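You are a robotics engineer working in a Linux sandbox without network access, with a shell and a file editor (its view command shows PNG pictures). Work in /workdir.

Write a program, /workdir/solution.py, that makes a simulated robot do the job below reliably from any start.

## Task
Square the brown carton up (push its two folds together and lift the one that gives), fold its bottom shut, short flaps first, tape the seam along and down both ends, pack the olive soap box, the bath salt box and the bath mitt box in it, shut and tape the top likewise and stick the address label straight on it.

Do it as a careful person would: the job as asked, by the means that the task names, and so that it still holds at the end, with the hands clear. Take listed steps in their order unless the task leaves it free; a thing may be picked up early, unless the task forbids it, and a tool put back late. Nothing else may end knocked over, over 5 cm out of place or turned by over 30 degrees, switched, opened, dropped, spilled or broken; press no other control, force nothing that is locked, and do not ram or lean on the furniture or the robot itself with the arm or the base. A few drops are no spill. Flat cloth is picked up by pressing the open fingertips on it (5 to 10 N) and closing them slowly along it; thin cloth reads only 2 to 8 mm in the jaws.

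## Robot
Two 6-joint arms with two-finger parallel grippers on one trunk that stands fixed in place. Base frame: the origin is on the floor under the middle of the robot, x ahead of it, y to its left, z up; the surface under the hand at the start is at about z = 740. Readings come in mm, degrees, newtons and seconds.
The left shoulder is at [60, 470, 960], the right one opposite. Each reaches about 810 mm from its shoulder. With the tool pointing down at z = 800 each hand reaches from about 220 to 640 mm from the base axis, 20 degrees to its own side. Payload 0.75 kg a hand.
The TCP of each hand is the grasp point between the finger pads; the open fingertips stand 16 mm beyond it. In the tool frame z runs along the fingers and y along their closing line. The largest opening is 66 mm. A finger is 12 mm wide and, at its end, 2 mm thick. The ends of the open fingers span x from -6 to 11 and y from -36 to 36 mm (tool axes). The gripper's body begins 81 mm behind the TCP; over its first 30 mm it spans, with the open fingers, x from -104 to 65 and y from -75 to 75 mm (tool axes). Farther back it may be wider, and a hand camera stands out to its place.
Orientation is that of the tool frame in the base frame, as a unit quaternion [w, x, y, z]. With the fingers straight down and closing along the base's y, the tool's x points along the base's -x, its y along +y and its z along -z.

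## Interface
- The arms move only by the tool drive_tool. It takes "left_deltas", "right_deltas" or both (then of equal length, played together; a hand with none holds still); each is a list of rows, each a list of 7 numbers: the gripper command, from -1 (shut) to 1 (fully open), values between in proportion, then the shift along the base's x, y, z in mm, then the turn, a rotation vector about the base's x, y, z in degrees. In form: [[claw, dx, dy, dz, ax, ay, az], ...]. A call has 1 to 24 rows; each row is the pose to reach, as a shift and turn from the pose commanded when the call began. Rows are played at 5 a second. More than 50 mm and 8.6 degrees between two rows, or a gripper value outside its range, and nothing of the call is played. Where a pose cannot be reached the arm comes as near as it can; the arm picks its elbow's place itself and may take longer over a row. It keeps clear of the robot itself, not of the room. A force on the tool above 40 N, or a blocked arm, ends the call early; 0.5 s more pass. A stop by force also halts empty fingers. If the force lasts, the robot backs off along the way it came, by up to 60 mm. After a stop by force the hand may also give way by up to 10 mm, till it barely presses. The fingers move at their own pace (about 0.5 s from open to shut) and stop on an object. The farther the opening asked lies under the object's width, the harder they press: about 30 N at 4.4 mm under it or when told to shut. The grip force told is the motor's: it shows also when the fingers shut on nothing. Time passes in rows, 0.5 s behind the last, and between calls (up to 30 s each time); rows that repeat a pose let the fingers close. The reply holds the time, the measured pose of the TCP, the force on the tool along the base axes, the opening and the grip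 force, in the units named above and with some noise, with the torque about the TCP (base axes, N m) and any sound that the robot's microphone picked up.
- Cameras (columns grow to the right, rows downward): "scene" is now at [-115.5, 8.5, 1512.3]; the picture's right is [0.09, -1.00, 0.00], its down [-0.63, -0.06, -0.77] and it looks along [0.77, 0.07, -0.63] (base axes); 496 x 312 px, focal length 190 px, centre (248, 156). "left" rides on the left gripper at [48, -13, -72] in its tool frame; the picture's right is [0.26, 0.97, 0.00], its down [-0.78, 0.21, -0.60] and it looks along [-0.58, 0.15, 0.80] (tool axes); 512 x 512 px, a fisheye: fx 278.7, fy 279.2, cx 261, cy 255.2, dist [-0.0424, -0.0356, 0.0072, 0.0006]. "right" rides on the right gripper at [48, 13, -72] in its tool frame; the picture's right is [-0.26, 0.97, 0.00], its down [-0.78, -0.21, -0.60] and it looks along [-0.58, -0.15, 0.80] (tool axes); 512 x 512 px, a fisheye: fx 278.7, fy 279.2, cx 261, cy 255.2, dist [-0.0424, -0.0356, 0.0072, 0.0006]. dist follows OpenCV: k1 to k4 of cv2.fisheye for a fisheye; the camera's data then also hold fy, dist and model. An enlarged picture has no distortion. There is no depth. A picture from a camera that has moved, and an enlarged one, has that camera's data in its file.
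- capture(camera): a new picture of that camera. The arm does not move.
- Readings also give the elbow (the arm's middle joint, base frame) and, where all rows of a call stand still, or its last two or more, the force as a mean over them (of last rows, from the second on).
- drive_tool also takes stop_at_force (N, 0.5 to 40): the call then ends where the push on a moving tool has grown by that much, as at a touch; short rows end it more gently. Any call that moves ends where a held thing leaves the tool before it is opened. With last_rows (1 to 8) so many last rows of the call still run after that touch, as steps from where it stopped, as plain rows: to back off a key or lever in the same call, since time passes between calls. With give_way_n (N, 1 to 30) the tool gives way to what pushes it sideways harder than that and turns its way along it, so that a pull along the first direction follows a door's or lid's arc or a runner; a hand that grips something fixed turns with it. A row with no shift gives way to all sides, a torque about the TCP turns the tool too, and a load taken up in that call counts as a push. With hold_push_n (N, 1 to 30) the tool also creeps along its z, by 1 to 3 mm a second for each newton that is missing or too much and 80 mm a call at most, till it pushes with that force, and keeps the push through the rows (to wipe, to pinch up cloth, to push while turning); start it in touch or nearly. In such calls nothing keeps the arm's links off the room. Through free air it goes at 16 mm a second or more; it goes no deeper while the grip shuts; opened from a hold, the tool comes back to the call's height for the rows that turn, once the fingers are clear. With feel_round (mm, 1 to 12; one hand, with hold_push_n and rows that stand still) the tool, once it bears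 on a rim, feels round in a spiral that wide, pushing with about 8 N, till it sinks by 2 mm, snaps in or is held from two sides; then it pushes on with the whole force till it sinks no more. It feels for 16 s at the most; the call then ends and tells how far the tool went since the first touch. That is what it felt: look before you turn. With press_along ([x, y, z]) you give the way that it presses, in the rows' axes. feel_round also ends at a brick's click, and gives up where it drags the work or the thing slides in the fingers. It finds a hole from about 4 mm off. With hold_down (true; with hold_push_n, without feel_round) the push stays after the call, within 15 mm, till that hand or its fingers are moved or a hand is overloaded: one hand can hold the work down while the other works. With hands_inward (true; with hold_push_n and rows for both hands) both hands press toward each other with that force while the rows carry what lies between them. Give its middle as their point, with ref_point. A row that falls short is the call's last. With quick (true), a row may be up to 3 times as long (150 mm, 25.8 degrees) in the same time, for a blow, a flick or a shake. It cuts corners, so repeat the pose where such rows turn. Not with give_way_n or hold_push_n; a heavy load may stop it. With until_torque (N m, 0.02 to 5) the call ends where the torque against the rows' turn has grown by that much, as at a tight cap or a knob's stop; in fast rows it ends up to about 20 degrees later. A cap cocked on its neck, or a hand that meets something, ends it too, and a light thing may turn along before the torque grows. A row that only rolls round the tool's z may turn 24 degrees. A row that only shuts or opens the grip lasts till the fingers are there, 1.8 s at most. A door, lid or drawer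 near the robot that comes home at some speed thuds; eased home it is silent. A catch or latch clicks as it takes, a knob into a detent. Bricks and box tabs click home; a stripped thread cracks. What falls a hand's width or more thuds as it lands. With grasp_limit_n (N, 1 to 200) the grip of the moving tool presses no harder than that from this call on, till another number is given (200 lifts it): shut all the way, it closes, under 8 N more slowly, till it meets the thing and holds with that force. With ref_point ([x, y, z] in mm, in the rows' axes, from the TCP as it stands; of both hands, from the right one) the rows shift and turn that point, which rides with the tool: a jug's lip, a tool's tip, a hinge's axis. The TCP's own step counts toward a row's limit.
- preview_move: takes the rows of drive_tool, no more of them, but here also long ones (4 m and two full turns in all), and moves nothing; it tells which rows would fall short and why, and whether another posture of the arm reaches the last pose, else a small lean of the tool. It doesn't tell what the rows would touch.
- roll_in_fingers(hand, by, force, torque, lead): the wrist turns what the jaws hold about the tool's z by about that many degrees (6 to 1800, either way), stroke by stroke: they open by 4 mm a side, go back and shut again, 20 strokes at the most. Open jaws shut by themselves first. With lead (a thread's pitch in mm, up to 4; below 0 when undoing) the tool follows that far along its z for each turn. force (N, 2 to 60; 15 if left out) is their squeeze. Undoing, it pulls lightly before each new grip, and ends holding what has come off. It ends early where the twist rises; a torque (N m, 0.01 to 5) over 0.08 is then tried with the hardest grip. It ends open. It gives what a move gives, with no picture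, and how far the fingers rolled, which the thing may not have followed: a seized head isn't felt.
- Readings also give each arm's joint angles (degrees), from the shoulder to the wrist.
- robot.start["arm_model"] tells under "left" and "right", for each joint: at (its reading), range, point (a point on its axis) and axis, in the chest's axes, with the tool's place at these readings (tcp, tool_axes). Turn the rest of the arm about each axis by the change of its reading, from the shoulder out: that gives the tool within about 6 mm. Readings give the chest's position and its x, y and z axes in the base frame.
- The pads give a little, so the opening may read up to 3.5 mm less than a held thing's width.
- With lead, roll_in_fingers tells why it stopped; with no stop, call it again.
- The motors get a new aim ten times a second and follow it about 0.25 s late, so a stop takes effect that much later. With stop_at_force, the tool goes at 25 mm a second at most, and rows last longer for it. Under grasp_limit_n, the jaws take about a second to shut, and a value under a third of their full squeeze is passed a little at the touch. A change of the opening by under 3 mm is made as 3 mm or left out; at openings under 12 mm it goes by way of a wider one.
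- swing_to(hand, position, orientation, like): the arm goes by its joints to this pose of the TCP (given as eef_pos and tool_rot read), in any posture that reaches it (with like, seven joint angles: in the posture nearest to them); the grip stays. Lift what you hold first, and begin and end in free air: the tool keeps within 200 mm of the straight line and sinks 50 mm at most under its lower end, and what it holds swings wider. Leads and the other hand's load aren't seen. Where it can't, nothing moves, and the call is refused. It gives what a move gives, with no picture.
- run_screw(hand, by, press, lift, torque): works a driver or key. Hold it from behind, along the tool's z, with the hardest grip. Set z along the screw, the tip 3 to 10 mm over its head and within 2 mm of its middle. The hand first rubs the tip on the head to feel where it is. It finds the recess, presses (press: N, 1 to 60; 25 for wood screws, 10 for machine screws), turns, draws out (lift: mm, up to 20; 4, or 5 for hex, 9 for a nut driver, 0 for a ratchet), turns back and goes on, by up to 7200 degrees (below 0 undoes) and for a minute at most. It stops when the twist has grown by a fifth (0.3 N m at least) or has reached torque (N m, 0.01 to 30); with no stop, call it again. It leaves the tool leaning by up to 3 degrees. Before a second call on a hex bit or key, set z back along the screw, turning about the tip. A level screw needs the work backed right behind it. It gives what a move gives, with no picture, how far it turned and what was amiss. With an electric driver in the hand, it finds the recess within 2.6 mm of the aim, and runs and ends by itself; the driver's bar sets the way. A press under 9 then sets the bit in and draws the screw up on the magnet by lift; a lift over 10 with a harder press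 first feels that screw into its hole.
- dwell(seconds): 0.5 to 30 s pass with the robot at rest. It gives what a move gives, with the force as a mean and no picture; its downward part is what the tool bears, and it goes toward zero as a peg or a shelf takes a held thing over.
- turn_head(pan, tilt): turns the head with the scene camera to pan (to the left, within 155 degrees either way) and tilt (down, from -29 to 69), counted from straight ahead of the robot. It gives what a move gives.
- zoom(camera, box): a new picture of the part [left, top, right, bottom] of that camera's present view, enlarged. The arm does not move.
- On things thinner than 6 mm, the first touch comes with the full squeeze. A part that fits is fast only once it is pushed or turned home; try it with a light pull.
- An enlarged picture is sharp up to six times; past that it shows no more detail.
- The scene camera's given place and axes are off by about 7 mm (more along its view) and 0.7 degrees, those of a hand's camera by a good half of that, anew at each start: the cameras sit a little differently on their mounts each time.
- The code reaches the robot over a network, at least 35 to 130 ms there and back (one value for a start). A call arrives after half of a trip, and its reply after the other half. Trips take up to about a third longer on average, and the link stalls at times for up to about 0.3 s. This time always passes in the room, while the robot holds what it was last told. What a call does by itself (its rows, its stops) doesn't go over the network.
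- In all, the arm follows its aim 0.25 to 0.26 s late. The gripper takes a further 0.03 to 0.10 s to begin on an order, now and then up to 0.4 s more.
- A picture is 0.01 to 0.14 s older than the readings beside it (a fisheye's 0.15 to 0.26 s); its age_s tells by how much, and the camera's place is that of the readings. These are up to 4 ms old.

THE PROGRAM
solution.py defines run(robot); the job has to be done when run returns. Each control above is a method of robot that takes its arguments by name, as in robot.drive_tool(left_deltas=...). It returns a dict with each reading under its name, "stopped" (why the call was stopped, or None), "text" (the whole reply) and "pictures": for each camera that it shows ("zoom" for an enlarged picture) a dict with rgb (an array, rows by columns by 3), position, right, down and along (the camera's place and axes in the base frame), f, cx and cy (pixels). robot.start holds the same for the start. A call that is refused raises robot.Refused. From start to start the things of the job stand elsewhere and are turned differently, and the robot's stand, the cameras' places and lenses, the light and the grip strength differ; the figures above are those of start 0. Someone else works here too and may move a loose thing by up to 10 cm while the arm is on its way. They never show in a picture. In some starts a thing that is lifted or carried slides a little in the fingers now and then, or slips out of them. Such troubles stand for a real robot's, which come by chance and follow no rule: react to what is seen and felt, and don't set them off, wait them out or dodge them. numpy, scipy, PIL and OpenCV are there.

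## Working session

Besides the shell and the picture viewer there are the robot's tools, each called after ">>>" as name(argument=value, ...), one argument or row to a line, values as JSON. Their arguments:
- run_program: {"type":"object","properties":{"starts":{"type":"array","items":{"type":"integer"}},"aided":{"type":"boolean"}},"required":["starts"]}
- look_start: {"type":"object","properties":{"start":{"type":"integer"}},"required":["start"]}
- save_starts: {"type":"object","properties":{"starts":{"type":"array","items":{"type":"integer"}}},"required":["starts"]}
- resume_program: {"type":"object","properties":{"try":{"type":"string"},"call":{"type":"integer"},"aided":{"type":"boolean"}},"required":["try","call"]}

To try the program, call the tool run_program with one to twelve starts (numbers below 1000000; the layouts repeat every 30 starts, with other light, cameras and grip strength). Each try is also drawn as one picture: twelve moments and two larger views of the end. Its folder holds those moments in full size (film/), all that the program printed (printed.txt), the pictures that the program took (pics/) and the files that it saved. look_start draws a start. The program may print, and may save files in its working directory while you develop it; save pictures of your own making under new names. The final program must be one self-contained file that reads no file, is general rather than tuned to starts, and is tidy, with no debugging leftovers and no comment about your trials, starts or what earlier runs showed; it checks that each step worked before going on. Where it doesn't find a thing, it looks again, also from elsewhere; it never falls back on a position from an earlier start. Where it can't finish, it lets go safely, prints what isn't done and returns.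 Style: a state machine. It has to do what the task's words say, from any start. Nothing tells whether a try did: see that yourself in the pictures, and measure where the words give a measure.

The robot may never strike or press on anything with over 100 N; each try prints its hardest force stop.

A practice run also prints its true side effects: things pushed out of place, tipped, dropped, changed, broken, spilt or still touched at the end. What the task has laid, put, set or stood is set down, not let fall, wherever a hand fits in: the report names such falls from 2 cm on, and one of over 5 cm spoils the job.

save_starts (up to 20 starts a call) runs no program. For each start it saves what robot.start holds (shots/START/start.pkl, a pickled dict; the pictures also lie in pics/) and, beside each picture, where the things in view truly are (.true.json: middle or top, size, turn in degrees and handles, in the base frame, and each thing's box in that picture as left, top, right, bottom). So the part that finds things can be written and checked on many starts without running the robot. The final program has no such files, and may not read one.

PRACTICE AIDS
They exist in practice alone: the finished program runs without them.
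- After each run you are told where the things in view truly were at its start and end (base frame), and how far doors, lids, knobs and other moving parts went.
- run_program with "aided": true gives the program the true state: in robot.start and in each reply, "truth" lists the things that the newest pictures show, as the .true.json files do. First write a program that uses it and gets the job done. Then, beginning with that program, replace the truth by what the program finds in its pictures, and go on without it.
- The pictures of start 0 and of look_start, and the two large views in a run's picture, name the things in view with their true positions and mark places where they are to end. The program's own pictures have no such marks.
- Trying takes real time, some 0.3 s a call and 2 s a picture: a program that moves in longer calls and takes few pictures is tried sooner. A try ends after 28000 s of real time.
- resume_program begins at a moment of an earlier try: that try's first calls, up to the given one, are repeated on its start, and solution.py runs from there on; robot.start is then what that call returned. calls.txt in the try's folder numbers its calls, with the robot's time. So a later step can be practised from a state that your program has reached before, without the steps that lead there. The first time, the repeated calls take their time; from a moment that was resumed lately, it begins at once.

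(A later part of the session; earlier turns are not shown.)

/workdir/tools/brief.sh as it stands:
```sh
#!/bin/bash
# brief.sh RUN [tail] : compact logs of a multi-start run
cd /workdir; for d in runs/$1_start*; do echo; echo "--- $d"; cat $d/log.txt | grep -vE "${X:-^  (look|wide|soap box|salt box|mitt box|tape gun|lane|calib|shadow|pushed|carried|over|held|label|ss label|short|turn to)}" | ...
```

>>> run_program(
  starts=[1,9,12,38,54,59],
  aided=true,
)

```text
start 1: the program ran to its end; ended at 644 s after 391 calls; force stops 0; side effects: parcel left is still touched; parcel back bottom is still touched; parcel front bottom is still touched; parcel gun is still touched; picture: runs/077_start1/film.png
truly, at the start (base frame, mm): brown carton middle [513.0, 124.0, 742.0], turned -95.0 degrees; olive soap box middle [603.0, 348.0, 776.0], turned 19.0 degrees; brown carton inside top [472.0, 128.0, 813.0], turned -95.0 degrees; bath salt box middle [616.0, 435.0, 781.0], turned 19.0 degrees; bath mitt box middle [558.0, 497.0, 779.0], turned 19.0 degrees; address label middle [478.0, -431.0, 815.0], turned -99.0 degrees; brown carton back bottom flap middle [417.0, -7.0, 751.0], turned to 0.0 degrees (shut 90.0, open 0.0); brown carton front bottom flap middle [430.0, 132.0, 742.0], turned to 0.0 degrees (shut 90.0, open 0.0); brown carton back wall middle [500.0, -15.0, 751.0], turned to 178.0 degrees (shut 90.0, open 0.0); brown carton left bottom flap middle [437.0, 161.0, 748.0], turned to 0.0 degrees (shut 90.0, open 0.0); brown carton left wall middle [516.0, 154.0, 748.0], turned to 2.0 degrees (shut 90.0, open 0.0); brown carton back top flap middle [584.0, -23.0, 751.0], turned to 0.0 degrees (shut 90.0, open 0.0); red tape gun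 middle [531.0, -242.0, 769.0], turned -1.0 degrees; brown carton front top flap middle [597.0, 116.0, 742.0], turned to 0.0 degrees (shut 90.0, open 0.0)
truly, at the end (base frame, mm): brown carton middle [268.0, -50.0, 855.0], turned -20.0 degrees; olive soap box middle [603.0, 348.0, 776.0], turned 19.0 degrees; bath salt box middle [616.0, 435.0, 781.0], turned 19.0 degrees; bath mitt box middle [558.0, 497.0, 779.0], turned 19.0 degrees; address label middle [478.0, -431.0, 815.0], turned -99.0 degrees; brown carton left bottom flap middle [225.0, 37.0, 893.0], turned to 90.0 degrees (shut 90.0, open 0.0); brown carton front bottom flap middle [271.0, -17.0, 908.0], turned to 84.0 degrees (shut 90.0, open 0.0); brown carton back bottom flap middle [302.0, 49.0, 909.0], turned to 90.3 degrees (shut 90.0, open 0.0); brown carton left wall middle [200.0, 51.0, 844.0], turned to 87.2 degrees (shut 90.0, open 0.0); red tape gun middle [475.0, -63.0, 1081.0], turned -1.0 degrees; brown carton back wall middle [321.0, 83.0, 864.0], turned to 92.8 degrees (shut 90.0, open 0.0); brown carton right bottom flap middle [349.0, -5.0, 913.0], turned to 90.0 degrees (shut 90.0, open 0.0); brown carton left top flap middle [212.0, 51.0, 765.0], turned to -0.0 degrees (shut 90.0, open 0.0); brown carton right wall middle [389.0, -18.0, 875.0], turned to 87.2 degrees (shut 90.0, open 0.0); brown carton back top flap middle [334.0, 81.0, 781.0], turned to 2.2 degrees (shut 90.0, open 0.0); brown carton front top flap middle [281.0, -50.0, 773.0], turned to 0.3 degrees (shut 90.0, open 0.0)
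truly, parts that move: brown carton back bottom flap turns from 90 (shut) to 0 (open) degrees: 0 at the start, -83 to 90.3 on the way, 90.3 at the end; brown carton front bottom flap turns from 90 (shut) to 0 (open) degrees: 0 at the start, -3.6 to 90.8 on the way, 84 at the end; brown carton back wall turns from 90 (shut) to 0 (open) degrees: 178 at the start, 45 to 178 on the way, 92.8 at the end; brown carton left bottom flap turns from 90 (shut) to 0 (open) degrees: 0 at the start, 0 to 132.7 on the way, 90 at the end; brown carton left wall turns from 90 (shut) to 0 (open) degrees: 2 at the start, 2 to 135 on the way, 87.2 at the end; brown carton back top flap turns from 90 (shut) to 0 (open) degrees: 0 at the start, -1.8 to 3 on the way, 2.2 at the end; brown carton front top flap turns from 90 (shut) to 0 (open) degrees: 0 at the start, -2.9 to 3.2 on the way, 0.3 at the end; brown carton left top flap turns from 90 (shut) to 0 (open) degrees: 0 at the start, 0 to 0 on the way, -0 at the end

start 9: the program ran to its end; ended at 824 s after 520 calls; force stops 1, the hardest at 42 N; side effects: parcel left is still touched; parcel right top is still touched; picture: runs/077_start9/film.png
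truly, at the start (base frame, mm): olive soap box middle [493.0, 191.0, 776.0], turned -11.0 degrees; brown carton inside top [414.0, -46.0, 813.0], turned -72.0 degrees; bath salt box middle [547.0, 260.0, 781.0], turned -11.0 degrees; bath mitt box middle [527.0, 344.0, 779.0], turned -11.0 degrees; address label middle [462.0, -558.0, 815.0], turned -67.0 degrees; brown carton back bottom flap middle [417.0, -192.0, 751.0], turned to 0.0 degrees (shut 90.0, open 0.0); brown carton front bottom flap middle [374.0, -59.0, 742.0], turned to 0.0 degrees (shut 90.0, open 0.0); brown carton left bottom flap middle [369.0, -29.0, 748.0], turned to 0.0 degrees (shut 90.0, open 0.0); brown carton back wall middle [497.0, -166.0, 751.0], turned to 178.0 degrees (shut 90.0, open 0.0); brown carton left wall middle [445.0, -4.0, 748.0], turned to 2.0 degrees (shut 90.0, open 0.0); red tape gun middle [433.0, -336.0, 769.0], turned -14.0 degrees; brown carton back top flap middle [577.0, -141.0, 751.0], turned to 0.0 degrees (shut 90.0, open 0.0); brown carton left top flap middle [521.0, 20.0, 748.0], turned to 0.0 degrees (shut 90.0, open 0.0); brown carton front top flap middle [534.0, -8.0, 742.0], turned to 0.0 degrees (shut 90.0, open 0.0)
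truly, at the end (base frame, mm): brown carton middle [338.0, -71.0, 790.0], turned 150.0 degrees; olive soap box middle [369.0, -25.0, 772.0], turned -121.0 degrees; brown carton inside top [374.0, -9.0, 748.0], turned 150.0 degrees; bath salt box middle [429.0, -62.0, 780.0], turned -117.0 degrees; bath mitt box middle [333.0, 2.0, 778.0], turned -118.0 degrees; address label middle [462.0, -558.0, 815.0], turned -67.0 degrees; brown carton left wall middle [460.0, -59.0, 790.0], turned to 88.2 degrees (shut 90.0, open 0.0); brown carton right wall middle [284.0, 43.0, 790.0], turned to 88.2 degrees (shut 90.0, open 0.0); brown carton right top flap middle [285.0, 42.0, 870.0], turned to 2.5 degrees (shut 90.0, open 0.0); brown carton left top flap middle [459.0, -58.0, 870.0], turned to 1.5 degrees (shut 90.0, open 0.0); brown carton left bottom flap middle [429.0, -42.0, 745.0], turned to 89.7 degrees (shut 90.0, open 0.0); brown carton front top flap middle [338.0, -71.0, 874.0], turned to -0.3 degrees (shut 90.0, open 0.0); brown carton front bottom flap middle [356.0, -40.0, 742.0], turned to 89.9 degrees (shut 90.0, open 0.0); brown carton back wall middle [406.0, 55.0, 790.0], turned to 91.8 degrees (shut 90.0, open 0.0); brown carton back top flap middle [404.0, 52.0, 874.0], turned to 5.9 degrees (shut 90.0, open 0.0); brown carton back bottom flap middle [388.0, 24.0, 742.0], turned to 90.0 degrees (shut 90.0, open 0.0)
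truly, parts that move: brown carton back bottom flap turns from 90 (shut) to 0 (open) degrees: 0 at the start, -83.3 to 90.3 on the way, 90 at the end; brown carton front bottom flap turns from 90 (shut) to 0 (open) degrees: 0 at the start, -0.7 to 90.7 on the way, 89.9 at the end; brown carton left bottom flap turns from 90 (shut) to 0 (open) degrees: 0 at the start, 0 to 125 on the way, 89.7 at the end; brown carton back wall turns from 90 (shut) to 0 (open) degrees: 178 at the start, 45 to 178 on the way, 91.8 at the end; brown carton left wall turns from 90 (shut) to 0 (open) degrees: 2 at the start, 2 to 135 on the way, 88.2 at the end; brown carton back top flap turns from 90 (shut) to 0 (open) degrees: 0 at the start, 0 to 19.7 on the way, 5.9 at the end; brown carton left top flap turns from 90 (shut) to 0 (open) degrees: 0 at the start, -0.5 to 1.5 on the way, 1.5 at the end; brown carton front top flap turns from 90 (shut) to 0 (open) degrees: 0 at the start, -11.9 to 2.9 on the way, -0.3 at the end

start 12: the program ran to its end; ended at 1193 s after 653 calls; force stops 0; side effects: parcel label is still touched; picture: runs/077_start12/film.png
truly, at the start (base frame, mm): brown carton middle [385.0, 28.0, 742.0], turned -84.0 degrees; olive soap box middle [571.0, 327.0, 776.0], turned 115.0 degrees; brown carton inside top [343.0, 24.0, 813.0], turned -84.0 degrees; bath salt box middle [484.0, 330.0, 781.0], turned 115.0 degrees; bath mitt box middle [428.0, 266.0, 779.0], turned 115.0 degrees; address label middle [405.0, -483.0, 815.0], turned -67.0 degrees; brown carton back bottom flap middle [317.0, -120.0, 751.0], turned to 0.0 degrees (shut 90.0, open 0.0); brown carton back wall middle [400.0, -111.0, 751.0], turned to 178.0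 degrees (shut 90.0, open 0.0); brown carton front bottom flap middle [302.0, 19.0, 742.0], turned to 0.0 degrees (shut 90.0, open 0.0); brown carton left bottom flap middle [302.0, 49.0, 748.0], turned to 0.0 degrees (shut 90.0, open 0.0); brown carton left wall middle [382.0, 58.0, 748.0], turned to 2.0 degrees (shut 90.0, open 0.0); brown carton back top flap middle [484.0, -102.0, 751.0], turned to 0.0 degrees (shut 90.0, open 0.0); brown carton front top flap middle [468.0, 38.0, 742.0], turned to 0.0 degrees (shut 90.0, open 0.0); brown carton left top flap middle [461.0, 67.0, 748.0], turned to 0.0 degrees (shut 90.0, open 0.0); red tape gun middle [446.0, -283.0, 769.0], turned -7.0 degrees; gift board middle [492.0, 312.0, 744.0], turned 115.0 degrees
truly, at the end (base frame, mm): brown carton middle [276.0, -1.0, 790.0], turned 169.0 degrees; olive soap box middle [282.0, 58.0, 772.0], turned 78.0 degrees; brown carton inside top [290.0, 69.0, 748.0], turned 169.0 degrees; bath salt box middle [342.0, 42.0, 780.0], turned 76.0 degrees; bath mitt box middle [232.0, 71.0, 778.0], turned 77.0 degrees; address label middle [341.0, -508.0, 906.0], turned -67.0 degrees; label feeder middle [440.0, -468.0, 777.0], turned -67.0 degrees; red tape gun middle [449.0, -291.0, 769.0], turned -11.0 degrees
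truly, parts that move: brown carton back bottom flap turns from 90 (shut) to 0 (open) degrees: 0 at the start, -87.5 to 90.3 on the way, 90 at the end; brown carton back wall turns from 90 (shut) to 0 (open) degrees: 178 at the start, 45 to 178 on the way, 90.7 at the end; brown carton front bottom flap turns from 90 (shut) to 0 (open) degrees: 0 at the start, -0.1 to 90.9 on the way, 90 at the end; brown carton left bottom flap turns from 90 (shut) to 0 (open) degrees: 0 at the start, 0 to 122.9 on the way, 89.7 at the end; brown carton left wall turns from 90 (shut) to 0 (open) degrees: 2 at the start, 2 to 135 on the way, 89.3 at the end; brown carton back top flap turns from 90 (shut) to 0 (open) degrees: 0 at the start, -1.5 to 90.3 on the way, 90 at the end; brown carton front top flap turns from 90 (shut) to 0 (open) degrees: 0 at the start, -4.4 to 90.8 on the way, 89.9 at the end; brown carton left top flap turns from 90 (shut) to 0 (open) degrees: 0 at the start, -2.4 to 109.7 on the way, 89.7 at the end

start 38: the program ran to its end; ended at 338 s after 256 calls; force stops 0; side effects: none; picture: runs/077_start38/film.png
truly, at the start (base frame, mm): olive soap box middle [567.0, 254.0, 776.0], turned 110.0 degrees; brown carton inside top [475.0, -2.0, 813.0], turned -108.0 degrees; bath salt box middle [480.0, 266.0, 781.0], turned 110.0 degrees; bath mitt box middle [419.0, 206.0, 779.0], turned 110.0 degrees; address label middle [525.0, -557.0, 815.0], turned -70.0 degrees; brown carton back bottom flap middle [392.0, -122.0, 751.0], turned to 0.0 degrees (shut 90.0, open 0.0); brown carton back wall middle [472.0, -148.0, 751.0], turned to 178.0 degrees (shut 90.0, open 0.0); gift board middle [487.0, 247.0, 744.0], turned 110.0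 degrees; brown carton front bottom flap middle [435.0, 11.0, 742.0], turned to 0.0 degrees (shut 90.0, open 0.0); brown carton left bottom flap middle [448.0, 38.0, 748.0], turned to 0.0 degrees (shut 90.0, open 0.0); brown carton back top flap middle [551.0, -174.0, 751.0], turned to 0.0 degrees (shut 90.0, open 0.0); brown carton left wall middle [524.0, 14.0, 748.0], turned to 2.0 degrees (shut 90.0, open 0.0); brown carton front top flap middle [594.0, -41.0, 742.0], turned to 0.0 degrees (shut 90.0, open 0.0); brown carton left top flap middle [600.0, -11.0, 748.0], turned to 0.0 degrees (shut 90.0, open 0.0); red tape gun middle [489.0, -354.0, 769.0], turned -11.0 degrees
truly, at the end (base frame, mm): brown carton middle [448.0, 5.0, 742.0], turned -91.0 degrees; olive soap box middle [567.0, 254.0, 776.0], turned 110.0 degrees; brown carton inside top [406.0, 6.0, 813.0], turned -91.0 degrees; bath salt box middle [480.0, 266.0, 781.0], turned 110.0 degrees; bath mitt box middle [419.0, 206.0, 779.0], turned 110.0 degrees; address label middle [525.0, -557.0, 815.0], turned -70.0 degrees
truly, parts that move: brown carton back bottom flap turns from 90 (shut) to 0 (open) degrees: 0 at the start, -84.6 to 0.6 on the way, -35.5 at the end; brown carton back wall turns from 90 (shut) to 0 (open) degrees: 178 at the start, 173.9 to 178 on the way, 176.2 at the end; brown carton front bottom flap turns from 90 (shut) to 0 (open) degrees: 0 at the start, -0.1 to 0 on the way, 0 at the end; brown carton left bottom flap turns from 90 (shut) to 0 (open) degrees: 0 at the start, 0 to 0 on the way, 0 at the end; brown carton back top flap turns from 90 (shut) to 0 (open) degrees: 0 at the start, 0 to 0 on the way, 0 at the end; brown carton left wall turns from 90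 (shut) to 0 (open) degrees: 2 at the start, 2 to 6.1 on the way, 3.8 at the end; brown carton front top flap turns from 90 (shut) to 0 (open) degrees: 0 at the start, 0 to 0 on the way, 0 at the end; brown carton left top flap turns from 90 (shut) to 0 (open) degrees: 0 at the start, 0 to 0 on the way, 0 at the end

start 54: the program ran to its end; ended at 298 s after 185 calls; force stops 0; side effects: none; picture: runs/077_start54/film.png
truly, at the start (base frame, mm): olive soap box middle [650.0, 460.0, 776.0], turned 102.0 degrees; brown carton inside top [473.0, 196.0, 813.0], turned -135.0 degrees; bath salt box middle [565.0, 483.0, 781.0], turned 102.0 degrees; bath mitt box middle [496.0, 433.0, 779.0], turned 102.0 degrees; address label middle [517.0, -326.0, 815.0], turned -109.0 degrees; brown carton back wall middle [405.0, 67.0, 751.0], turned to 178.0 degrees (shut 90.0, open 0.0); brown carton back top flap middle [464.0, 8.0, 751.0], turned to 0.0 degrees (shut 90.0, open 0.0); brown carton back bottom flap middle [345.0, 126.0, 751.0], turned to 0.0 degrees (shut 90.0, open 0.0); red tape gun middle [494.0, -141.0, 769.0], turned 7.0 degrees; gift board middle [569.0, 463.0, 744.0], turned 102.0 degrees; brown carton front top flap middle [563.0, 107.0, 742.0], turned to 0.0 degrees (shut 90.0, open 0.0); brown carton front bottom flap middle [444.0, 225.0, 742.0], turned to 0.0 degrees (shut 90.0, open 0.0); brown carton left bottom flap middle [467.0, 244.0, 748.0], turned to 0.0 degrees (shut 90.0, open 0.0); brown carton left wall middle [524.0, 188.0, 748.0], turned to 2.0 degrees (shut 90.0, open 0.0); brown carton left top flap middle [581.0, 131.0, 748.0], turned to 0.0 degrees (shut 90.0, open 0.0); label feeder middle [553.0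, -338.0, 777.0], turned -109.0 degrees
truly, at the end (base frame, mm): brown carton middle [447.0, 143.0, 742.0], turned -85.0 degrees; olive soap box middle [650.0, 460.0, 776.0], turned 102.0 degrees; brown carton inside top [405.0, 139.0, 813.0], turned -85.0 degrees; bath salt box middle [565.0, 483.0, 781.0], turned 102.0 degrees; bath mitt box middle [496.0, 433.0, 779.0], turned 102.0 degrees; address label middle [517.0, -326.0, 815.0], turned -109.0 degrees
truly, parts that move: brown carton back wall turns from 90 (shut) to 0 (open) degrees: 178 at the start, 45 to 178 on the way, 87.7 at the end; brown carton back top flap turns from 90 (shut) to 0 (open) degrees: 0 at the start, 0 to 0 on the way, 0 at the end; brown carton back bottom flap turns from 90 (shut) to 0 (open) degrees: 0 at the start, -63.1 to 25.2 on the way, 4.3 at the end; brown carton front top flap turns from 90 (shut) to 0 (open) degrees: 0 at the start, 0 to 1.3 on the way, 1.2 at the end; brown carton front bottom flap turns from 90 (shut) to 0 (open) degrees: 0 at the start, -0.1 to 1 on the way, 0 at the end; brown carton left bottom flap turns from 90 (shut) to 0 (open) degrees: 0 at the start, -1.5 to 0 on the way, -1.5 at the end; brown carton left wall turns from 90 (shut) to 0 (open) degrees: 2 at the start, 2 to 135 on the way, 92.3 at the end; brown carton left top flap turns from 90 (shut) to 0 (open) degrees: 0 at the start, 0 to 0 on the way, 0 at the end

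start 59: the program ran to its end; ended at 1143 s after 639 calls; force stops 0; side effects: parcel right is still touched; parcel back top is still touched; parcel gun is still touched; picture: runs/077_start59/film.png
truly, at the start (base frame, mm): brown carton middle [415.0, 122.0, 742.0], turned -91.0 degrees; olive soap box middle [494.0, 328.0, 776.0], turned 69.0 degrees; brown carton inside top [373.0, 123.0, 813.0], turned -91.0 degrees; bath salt box middle [435.0, 394.0, 781.0], turned 69.0 degrees; bath mitt box middle [350.0, 389.0, 779.0], turned 69.0 degrees; address label middle [449.0, -388.0, 815.0], turned -80.0 degrees; brown carton back bottom flap middle [328.0, -16.0, 751.0], turned to 0.0 degrees (shut 90.0, open 0.0); brown carton back wall middle [412.0, -18.0, 751.0], turned to 178.0 degrees (shut 90.0, open 0.0); brown carton front bottom flap middle [332.0, 124.0, 742.0], turned to 0.0 degrees (shut 90.0, open 0.0); brown carton left bottom flap middle [336.0, 154.0, 748.0], turned to 0.0 degrees (shut 90.0, open 0.0); brown carton back top flap middle [496.0, -20.0, 751.0], turned to 0.0 degrees (shut 90.0, open 0.0); brown carton left wall middle [416.0, 152.0, 748.0], turned to 2.0 degrees (shut 90.0, open 0.0); brown carton front top flap middle [499.0, 120.0, 742.0], turned to 0.0 degrees (shut 90.0, open 0.0); brown carton left top flap middle [496.0, 150.0, 748.0], turned to 0.0 degrees (shut 90.0, open 0.0); red tape gun middle [427.0, -205.0, 769.0], turned 12.0 degrees; gift board middle [428.0, 375.0, 744.0], turned 69.0 degrees
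truly, at the end (base frame, mm): brown carton middle [274.0, 2.0, 790.0], turned 169.0 degrees; olive soap box middle [283.0, 64.0, 771.0], turned -100.0 degrees; brown carton inside top [287.0, 72.0, 748.0], turned 169.0 degrees; bath salt box middle [343.0, 45.0, 780.0], turned -99.0 degrees; bath mitt box middle [232.0, 77.0, 778.0], turned -99.0 degrees; address label middle [449.0, -388.0, 815.0], turned -80.0 degrees; brown carton back top flap middle [294.0, 108.0, 838.0], turned to 90.2 degrees (shut 90.0, open 0.0); brown carton back wall middle [301.0, 143.0, 790.0], turned to 90.0 degrees (shut 90.0, open 0.0); brown carton left top flap middle [352.0, 60.0, 834.0], turned to 89.9 degrees (shut 90.0, open 0.0); brown carton front top flap middle [281.0, 37.0, 838.0], turned to 90.0 degrees (shut 90.0, open 0.0); red tape gun middle [389.0, 17.0, 964.0], turned -16.0 degrees; brown carton right top flap middle [222.0, 84.0, 834.0], turned to 89.9 degrees (shut 90.0, open 0.0); brown carton back bottom flap middle [294.0, 108.0, 742.0], turned to 90.0 degrees (shut 90.0, open 0.0); brown carton left wall middle [387.0, 54.0, 790.0], turned to 90.0 degrees (shut 90.0, open 0.0); brown carton left bottom flap middle [352.0, 60.0, 745.0], turned to 89.7 degrees (shut 90.0, open 0.0); brown carton right wall middle [187.0, 91.0, 790.0], turned to 90.0 degrees (shut 90.0, open 0.0)
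truly, parts that move: brown carton back bottom flap turns from 90 (shut) to 0 (open) degrees: 0 at the start, -89.2 to 90.4 on the way, 90 at the end; brown carton back wall turns from 90 (shut) to 0 (open) degrees: 178 at the start, 45 to 178 on the way, 90 at the end; brown carton front bottom flap turns from 90 (shut) to 0 (open) degrees: 0 at the start, -0.4 to 90.8 on the way, 90 at the end; brown carton left bottom flap turns from 90 (shut) to 0 (open) degrees: 0 at the start, 0 to 125.6 on the way, 89.7 at the end; brown carton back top flap turns from 90 (shut) to 0 (open) degrees: 0 at the start, -1.5 to 90.3 on the way, 90.2 at the end; brown carton left wall turns from 90 (shut) to 0 (open) degrees: 2 at the start, 2 to 135 on the way, 90 at the end; brown carton front top flap turns from 90 (shut) to 0 (open) degrees: 0 at the start, -3.7 to 90.9 on the way, 90 at the end; brown carton left top flap turns from 90 (shut) to 0 (open) degrees: 0 at the start, -0.9 to 107.4 on the way, 89.9 at the end
```

```bash
cd /workdir; for s in 1 9 38 54; do echo; echo "--- $s"; cat runs/077_start$s/log.txt | grep -vE "^  (soap box|salt box|mitt box|tape gun|lane|calib|shadow|carried|over|held|label|ss label|short|turn to|grip)" | awk '/^==/{printf "%s ", $2 $3; next} {print}' | cut -c1-190 > /tmp/l$s; done; grep -n -E '!!' /tmp/l1 /tmp/l9 /tmp/l38 /tmp/l54 | cut -c1-220; echo; grep -E '!!|^\[' runs/077_start12/log.txt runs/077_start59/log.txt | grep -v -E "rip|snap" | cut -c1-240
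```

```text
--- 1

--- 9

--- 38

--- 54
/tmp/l1:18:!! fold short flaps: the carton is not to be seen
/tmp/l1:40:!! return gun: the tape does not hold the flaps
/tmp/l1:44:!! hold flaps: the carton is not to be seen
/tmp/l1:48:!! hold flaps: the carton is not to be seen
/tmp/l9:27:fold_near_flap@224 !! fold near flap: the work is out of the right arm's reach
/tmp/l9:31:place_carton@243 fold_short_flaps@243 !! fold short flaps: a move was stopped (it found no way there; nothing moved)
/tmp/l9:74:!! fold short flaps: the carton is not to be seen
/tmp/l9:81:!! fold short flaps: the carton is not to be seen
/tmp/l38:11:!! open carton: the carton has stayed flat
/tmp/l38:15:!! open carton: the carton is not to be seen
/tmp/l38:19:!! open carton: the carton is not to be seen
/tmp/l38:24:slide_flat@255 raise_flap@255 give_up@255 !! Not done: square the carton up, fold the bottom shut, tape the bottom, pack the olive soap box, pack the bath salt box, pack the bath mitt box, f
/tmp/l54:16:stand_up@173 !! stand up: the work is out of the left arm's reach
/tmp/l54:19:stand_up@177 !! stand up: the work is out of the left arm's reach
/tmp/l54:22:stand_up@181 !! stand up: the work is out of the left arm's reach
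/tmp/l54:25:stand_up@185 !! stand up: the work is out of the left arm's reach

runs/077_start12/log.txt:!! return gun: the tape does not hold the flaps
runs/077_start12/log.txt:[526] drive R p(374,22,1021) e[104.4 -49.1 -14.3] F(2,-4,-3) w24.3 stopped in row 23 (right hand): the arm was blocked; the commanded pose is now the measured one
runs/077_start12/log.txt:!! tape seam: a move was stopped (stopped in row 23 (right hand): the arm was blocked; the commanded pose is now the measured one)
runs/077_start12/log.txt:[572] drive R p(374,28,1023) e[110.6 -46.6 -12.4] F(-1,-6,-4) w24.6 stopped in row 22 (right hand): the arm was blocked; the commanded pose is now the measured one
runs/077_start12/log.txt:!! tape seam: a move was stopped (stopped in row 22 (right hand): the arm was blocked; the commanded pose is now the measured one)
runs/077_start12/log.txt:!! lay label: a move was stopped (it found no way there; nothing moved)
runs/077_start59/log.txt:[160] drive R p(456,-135,836) e[  30.4 -185.3   -5.3] F(3,2,-1) w0.0 stopped in row 22 (right hand): the arm was blocked (hand on something outside); the commanded pose is now the measured one
runs/077_start59/log.txt:!! square: a move was stopped (stopped in row 22 (right hand): the arm was blocked (hand on something outside); the commanded pose is now the measured one)
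runs/077_start59/log.txt:!! return gun: the tape does not hold the flaps
runs/077_start59/log.txt:[590] drive R p(344,33,1017) e[ 66.7 -32.7 -17.7] F(5,1,0) w27.4 stopped in row 5 (right hand): the arm was blocked; the commanded pose is now the measured one
runs/077_start59/log.txt:!! tape seam: a move was stopped (stopped in row 5 (right hand): the arm was blocked; the commanded pose is now the measured one)
runs/077_start59/log.txt:[639] drive R p(344,40,1015) e[ 79.4 -35.5 -20.4] F(2,-3,-3) w27.2 stopped in row 3 (right hand): the arm was blocked; the commanded pose is now the measured one
runs/077_start59/log.txt:!! tape seam: a move was stopped (stopped in row 3 (right hand): the arm was blocked; the commanded pose is now the measured one)
```

```bash
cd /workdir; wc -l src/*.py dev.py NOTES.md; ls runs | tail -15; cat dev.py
```

```text
   475 src/a_base.py
   253 src/b_model.py
   416 src/c_eye.py
   890 src/c_job.py
   132 dev.py
    74 NOTES.md
  2240 total
073_start12
074_start9
075_start1
075_start12
075_start38
075_start54
075_start59
075_start9
076_start12
077_start1
077_start12
077_start38
077_start54
077_start59
077_start9
"""dev harness: builds the program from src/, logs, saves the job at each state, resumes"""
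import sys,os,glob,pickle,types,builtins,traceback,re,json
import numpy as np
np.set_printoptions(precision=1,suppress=True,linewidth=200)
def source(): return ''.join(open(f).read() for f in sorted(glob.glob('/workdir/src/[a-z]_*.py')))
if not os.path.exists('/tmp/prog.py') or open('/tmp/prog.py').read()!=source(): open('/tmp/prog.py','w').write(source())
M=types.ModuleType('prog'); sys.modules['prog']=M
exec(compile(source(),'/tmp/prog.py','exec'),M.__dict__)
from prog import *
def log(*a,**k):
    with open('log.txt','a') as f: builtins.print(*a,file=f,**k)
M.print=lambda *a:log(*(('!!',) if len(a)==1 and not a[0].startswith(' ') else ()),*a)
def ii(v): return '('+','.join(str(int(round(x))) for x in v)+')'
class Tap:
    live=None
    def __init__(s,robot): Tap.live=robot; s.n=0; s.truth={}; s.loud=False; s.rig=None; s.note(robot.start)
    @property
    def start(s): return Tap.live.start
    @property
    def Refused(s): return Tap.live.Refused
    def note(s,r):
        for t in r.get('truth') or []: s.truth[t['name']]=dict(t,call=s.n)
    def __getattr__(s,name):
        if name.startswith('__'): raise AttributeError(name)
        def f(**k):
            r=getattr(Tap.live,name)(**k); s.n+=1; s.note(r); s.last={k:v for k,v in r.items() if k.endswith("force")}
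            x=' | '.join(l[:200] for l in r['text'].split('\n') if l and not l.startswith(('stops so far','time_s','left_','right_','chest','head pan','left joints allow','right joints allow')))
            if name in('drive_tool','swing_to','dwell') and (s.loud or x):
                o=f'[{s.n}] {name[:5]}'
                for a in s.rig.arms:
                    if a.side+'_deltas' in k or k.get('hand')==a.side:
                        p=np.array(r[a.side+'_eef_pos']); o+=f" {a.side[0].upper()} p{ii(p)} e{np.round(p-a.aim.pos,1)} F{ii(r[a.side+'_force'])} w{r[a.side+'_width']:.1f}"
                log(o,x)
            return r
        return f
NAMES={FRONT:'front',RIGHT_WALL:'right',BACK:'back',LEFT_WALL:'left'}
def true_carton(tap,prior):
    T={k[13:]:t for k,t in tap.truth.items() if k.startswith('brown carton') and t['call']==tap.n}
    c=replace(prior,flaps=dict(prior.flaps))
    for w in ('left wall','right wall'):
        if w in T: c.shear=T[w]['now']
    if 'back wall' in T: c.shear=180-T['back wall']['now']
    obs=[]
    for w,n in NAMES.items():
        k=n+' wall' if w else ''
        if k in T: obs.append((w,None,np.array(T[k]['centre'],float)))
        for e,m in ((BOTTOM,'bottom'),(TOP,'top')):
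            t=T.get(f'{n} {m} flap')
            if t: c.flaps[w,e]=t['now']; obs.append((w,e,np.array(t['centre'],float)))
    def mk(x): return replace(c,origin=prior.origin+x[:3],axes=turn_by(x[3:])@prior.axes)
    def res(x):
        d=mk(x); o=[x*1e-3]
        for w,e,p in obs:
            if e is None: m,a,n=d.wall_frame(w); o.append(m+n*CARD/2-p)
            else: h,a,out,n=d.flap_frame((w,e)); o.append(h+out*FLAP/2+n*CARD/2-p)
        return np.concatenate(o)
    r=least_squares(res,np.zeros(6),loss='soft_l1',f_scale=1.5); d=mk(r.x); d.err=np.abs(r.fun).max(); d.seen=len(obs); return d
def show(c): return f"mid{ii(c.middle)} u{bearing(c.axes[:,0]):.0f} uz={np.degrees(np.arcsin(c.axes[2,0])):.0f} vz={np.degrees(np.arcsin(np.clip(c.axes[2,1],-1,1))):.0f} th={c.shear:.0f} B{ii([c.flaps[w,BOTTOM] for w in range(4)])} T{ii([c.flaps[w,TOP] for w in range(4)])}"
REC=[]
def keep(**k):
    with open('rec.pkl','ab') as f: pickle.dump(k,f)
def cur(tap,name):
    t=tap.truth.get(name); return t if t and t['call']==tap.n else None
class Watch(Eye):
    """the real eye, compared with the truth where there is one"""
    def zoom(s,point,half):
        c,rgb=Eye.zoom(s,point,half); s.lastpic=dict(call=s.robot.n,camera=c,rgb=rgb,error=s.error,col=s.table_colour,truth=[t for t in s.robot.truth.values() if t['call']==s.robot.n]); return c,rgb
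    def keep(s,kind,**k): keep(kind=kind,**s.lastpic,**k)
    def __getstate__(s): return {k:v for k,v in s.__dict__.items() if k!='lastpic'}
    def calibrate(s):
        r=Eye.calibrate(s); log('  calib',r,s.error,*[a.offset for a in s.rig.arms],[round(a.true_state(rd,a.offset)[0][2]+16*a.true_state(rd,a.offset)[1][2,2]-z,1) for a,rd,z in s.touches]); return r
    def versus(s,c,tag):
        t=true_carton(s.robot,c); f=cur(s.robot,'brown carton'); o=''
        if t.seen>2: o=f" ERR{ii(c.middle-t.middle)} yaw{wrap(bearing(c.axes[:,0])-bearing(t.axes[:,0])):.0f} th{c.shear-t.shear:.0f} {({k:round(c.flaps[k]-t.flaps[k]) for k in c.flaps if abs(c.flaps[k]-t.flaps[k])>6}) or ''}"
        elif f: o=f" err{ii(c.point(0,0,-CARD/2)-f['centre'])} yaw{wrap(bearing(c.axes[:,0])-f['yaw'],180):.0f} tilt{f['tilt']}"
        log(f'  {tag}[{s.robot.n}]',show(c),o); return t
    def likeliest(s,guesses,*flaps):
        try: c=Eye.likeliest(s,guesses,*flaps)
        except Trouble: s.keep('carton',prior=guesses[0],flaps=flaps,found=None); raise
        s.versus(c,'wide'); s.keep('wide',found=c,guesses=guesses); return c
    def carton(s,prior,*flaps):
        try: c=Eye.carton(s,prior,*flaps)
        except Trouble: s.keep('carton',prior=prior,flaps=flaps,found=None); raise
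        s.versus(c,'look'); s.keep('carton',prior=prior,flaps=flaps,found=c); return c
    def off(s,name,pos,yaw,found):
        t=cur(s.robot,name); s.keep(name,found=found)
        log(f'  {name[-8:]}[{s.robot.n}]',ii(pos[:2]),round(yaw),t and f"err{ii((pos-t['centre'])[:2])} {wrap(yaw-t['yaw'],180):.0f}"); return found
    def gun(s): g=Eye.gun(s); return s.off('red tape gun',g.origin,bearing(g.axes[:,0]),g)
    def box(s,k): b=Eye.box(s,k); return s.off(k.name,b.top,b.yaw,b)
    def label(s): l=Eye.label(s); return s.off('address label',l.middle,bearing(l.along)-90,l)
    def lane(s): l=Eye.lane(s); log('  lane',l.front,l.back); return l
def note(job,tag):
    e=job.eye; e.zoom(job.carton.middle,300); t=true_carton(e.robot,job.carton); e.keep('note',tag=tag,state=job.state,prior=job.carton,true=t)
    if t.seen>2: log(f'  {tag}[{e.robot.n}]',show(t))
def note_gun(job):
    g,a,e=job.gun,job.right,job.eye; G=a.rot@g.hand_rot.T; o=a.pos-G@g.hand_pos
    e.zoom(o+G@vec(60,-20,0),250); t=cur(e.robot,'red tape gun'); e.keep('held gun',state=job.state,origin=o,axes=G,gun=replace(g),pos=a.pos,rot=a.rot,carton=job.carton)
    top,run,across=job.seam; d=o+G@ROLLER-top+103.5*run
    log(f"  roller[{e.robot.n}] u,w,z",ii([d@run,d@across,d[2]]),f'lean {np.degrees(np.arcsin(-G[:,0]@run)):.0f} rips {job.rig.rips}',t and f"true-believed in gun axes{ii(G.T@(vec(*t['centre'])-o))} tilt {t.get('tilt')} w{a.width:.1f}")
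def note_box(job,box):
    e=job.eye; e.zoom(job.carton.middle+40*EZ,200); t=cur(e.robot,box.kind.name); top,run,across=job.seam; e.keep('packed',box=box,carton=job.carton)
    if t: d=vec(*t['centre'])-job.carton.middle; log(f'  box[{e.robot.n}] slot,w',ii([-d@run,d@across]),t['foot_top_z'],'yaw',round(wrap(t['yaw']-bearing(across),180)),'tilt',t['tilt'])
def note_label(job):
    a,e=job.right,job.eye; e.zoom(a.tip+30*a.rot[:,2] if a.pos[1]>-600 or a.pos[2]<1000 else job.carton.middle+50*EZ,180); t=cur(e.robot,'address label'); e.keep('held label',state=job.state,pos=a.pos,rot=a.rot,carton=job.carton)
    p=job.label_place()
    if t: log(f'  label[{e.robot.n}]',ii(t['centre']),'yaw',t['yaw'],'tilt',t['tilt'],t['foot_top_z'],'tip',ii(a.tip),'w',a.width,'place',ii(p.middle),round(bearing(p.along)-90))
M.note,M.note_gun,M.note_box,M.note_label=note,note_gun,note_box,note_label
EDGE={0:242,1:320,2:262,3:248,4:244,5:220,6:230,7:250,8:320,9:236,10:256,11:238,12:228,13:250,14:210,15:220,16:250,17:294,18:252,19:260,20:264,21:240,22:220,23:254,24:292,25:302,26:308,27:294,28:246,29:224}
def things(n): return {t['name']:t for t in json.load(open(f'/workdir/shots/{n}/all.json'))}
def layout(gun): return min(range(30),key=lambda n:norm(vec(*things(n)['red tape gun']['centre'])-gun))
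def go(robot,resume=None,until=None,loud=(),first=None,eye=Watch,most=3):
    """resume=(run prefix,call); stops before state until"""
    if resume:
        Tap.live=robot; job=pickle.load(open(f'/workdir/runs/{resume[0]}/state{resume[1]}.pkl','rb')); tap=job.rig.robot
        if first: job.state=first
    else:
        saves={}; tap=Tap(robot); job=Job(tap); job.eye=eye(job.rig); tap.rig=job.rig
    while True:
        pickle.dump(job,open(f'state{tap.n}.pkl','wb')); log(f'== {job.state} @{tap.n}')
        if job.state is None or job.state==until or (job.state=='recover' and sum(n for k,n in job.tries.items() if k[0]=='recover')>=most): break
        tap.loud=job.state in loud or loud=='all'
        try: job.step()
        except Exception as e:
            log('!!',repr(e),[f'{f.name}:{f.lineno}' for f in traceback.extract_tb(e.__traceback__)][2:]); break
    return job
def why(arm,aims,near=None,beside=None):
    lo,hi=M.JOINT_LOW,M.JOINT_HIGH; M.JOINT_LOW,M.JOINT_HIGH=lo-999,hi+999; last=arm.aim
    for a in aims:
        last=a.after(last); q=arm.solve(last.pos,last.rot,near); near=q if q is not None else near
        log('  ',arm.side[0],ii(last.pos),None if q is None else ii(q),f'gap {trunk_gap(last):.0f}',q is not None and f'{trunk_gap(arm.as_read(q)):.0f}',q is not None and beside and [(round(hand_gap(last,o)),round(hand_gap(arm.as_read(q),beside[0].as_read(beside[0].solve(o.pos,o.rot))))) for o in beside[1]])
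    M.JOINT_LOW,M.JOINT_HIGH=lo,hi
M.why=why
```

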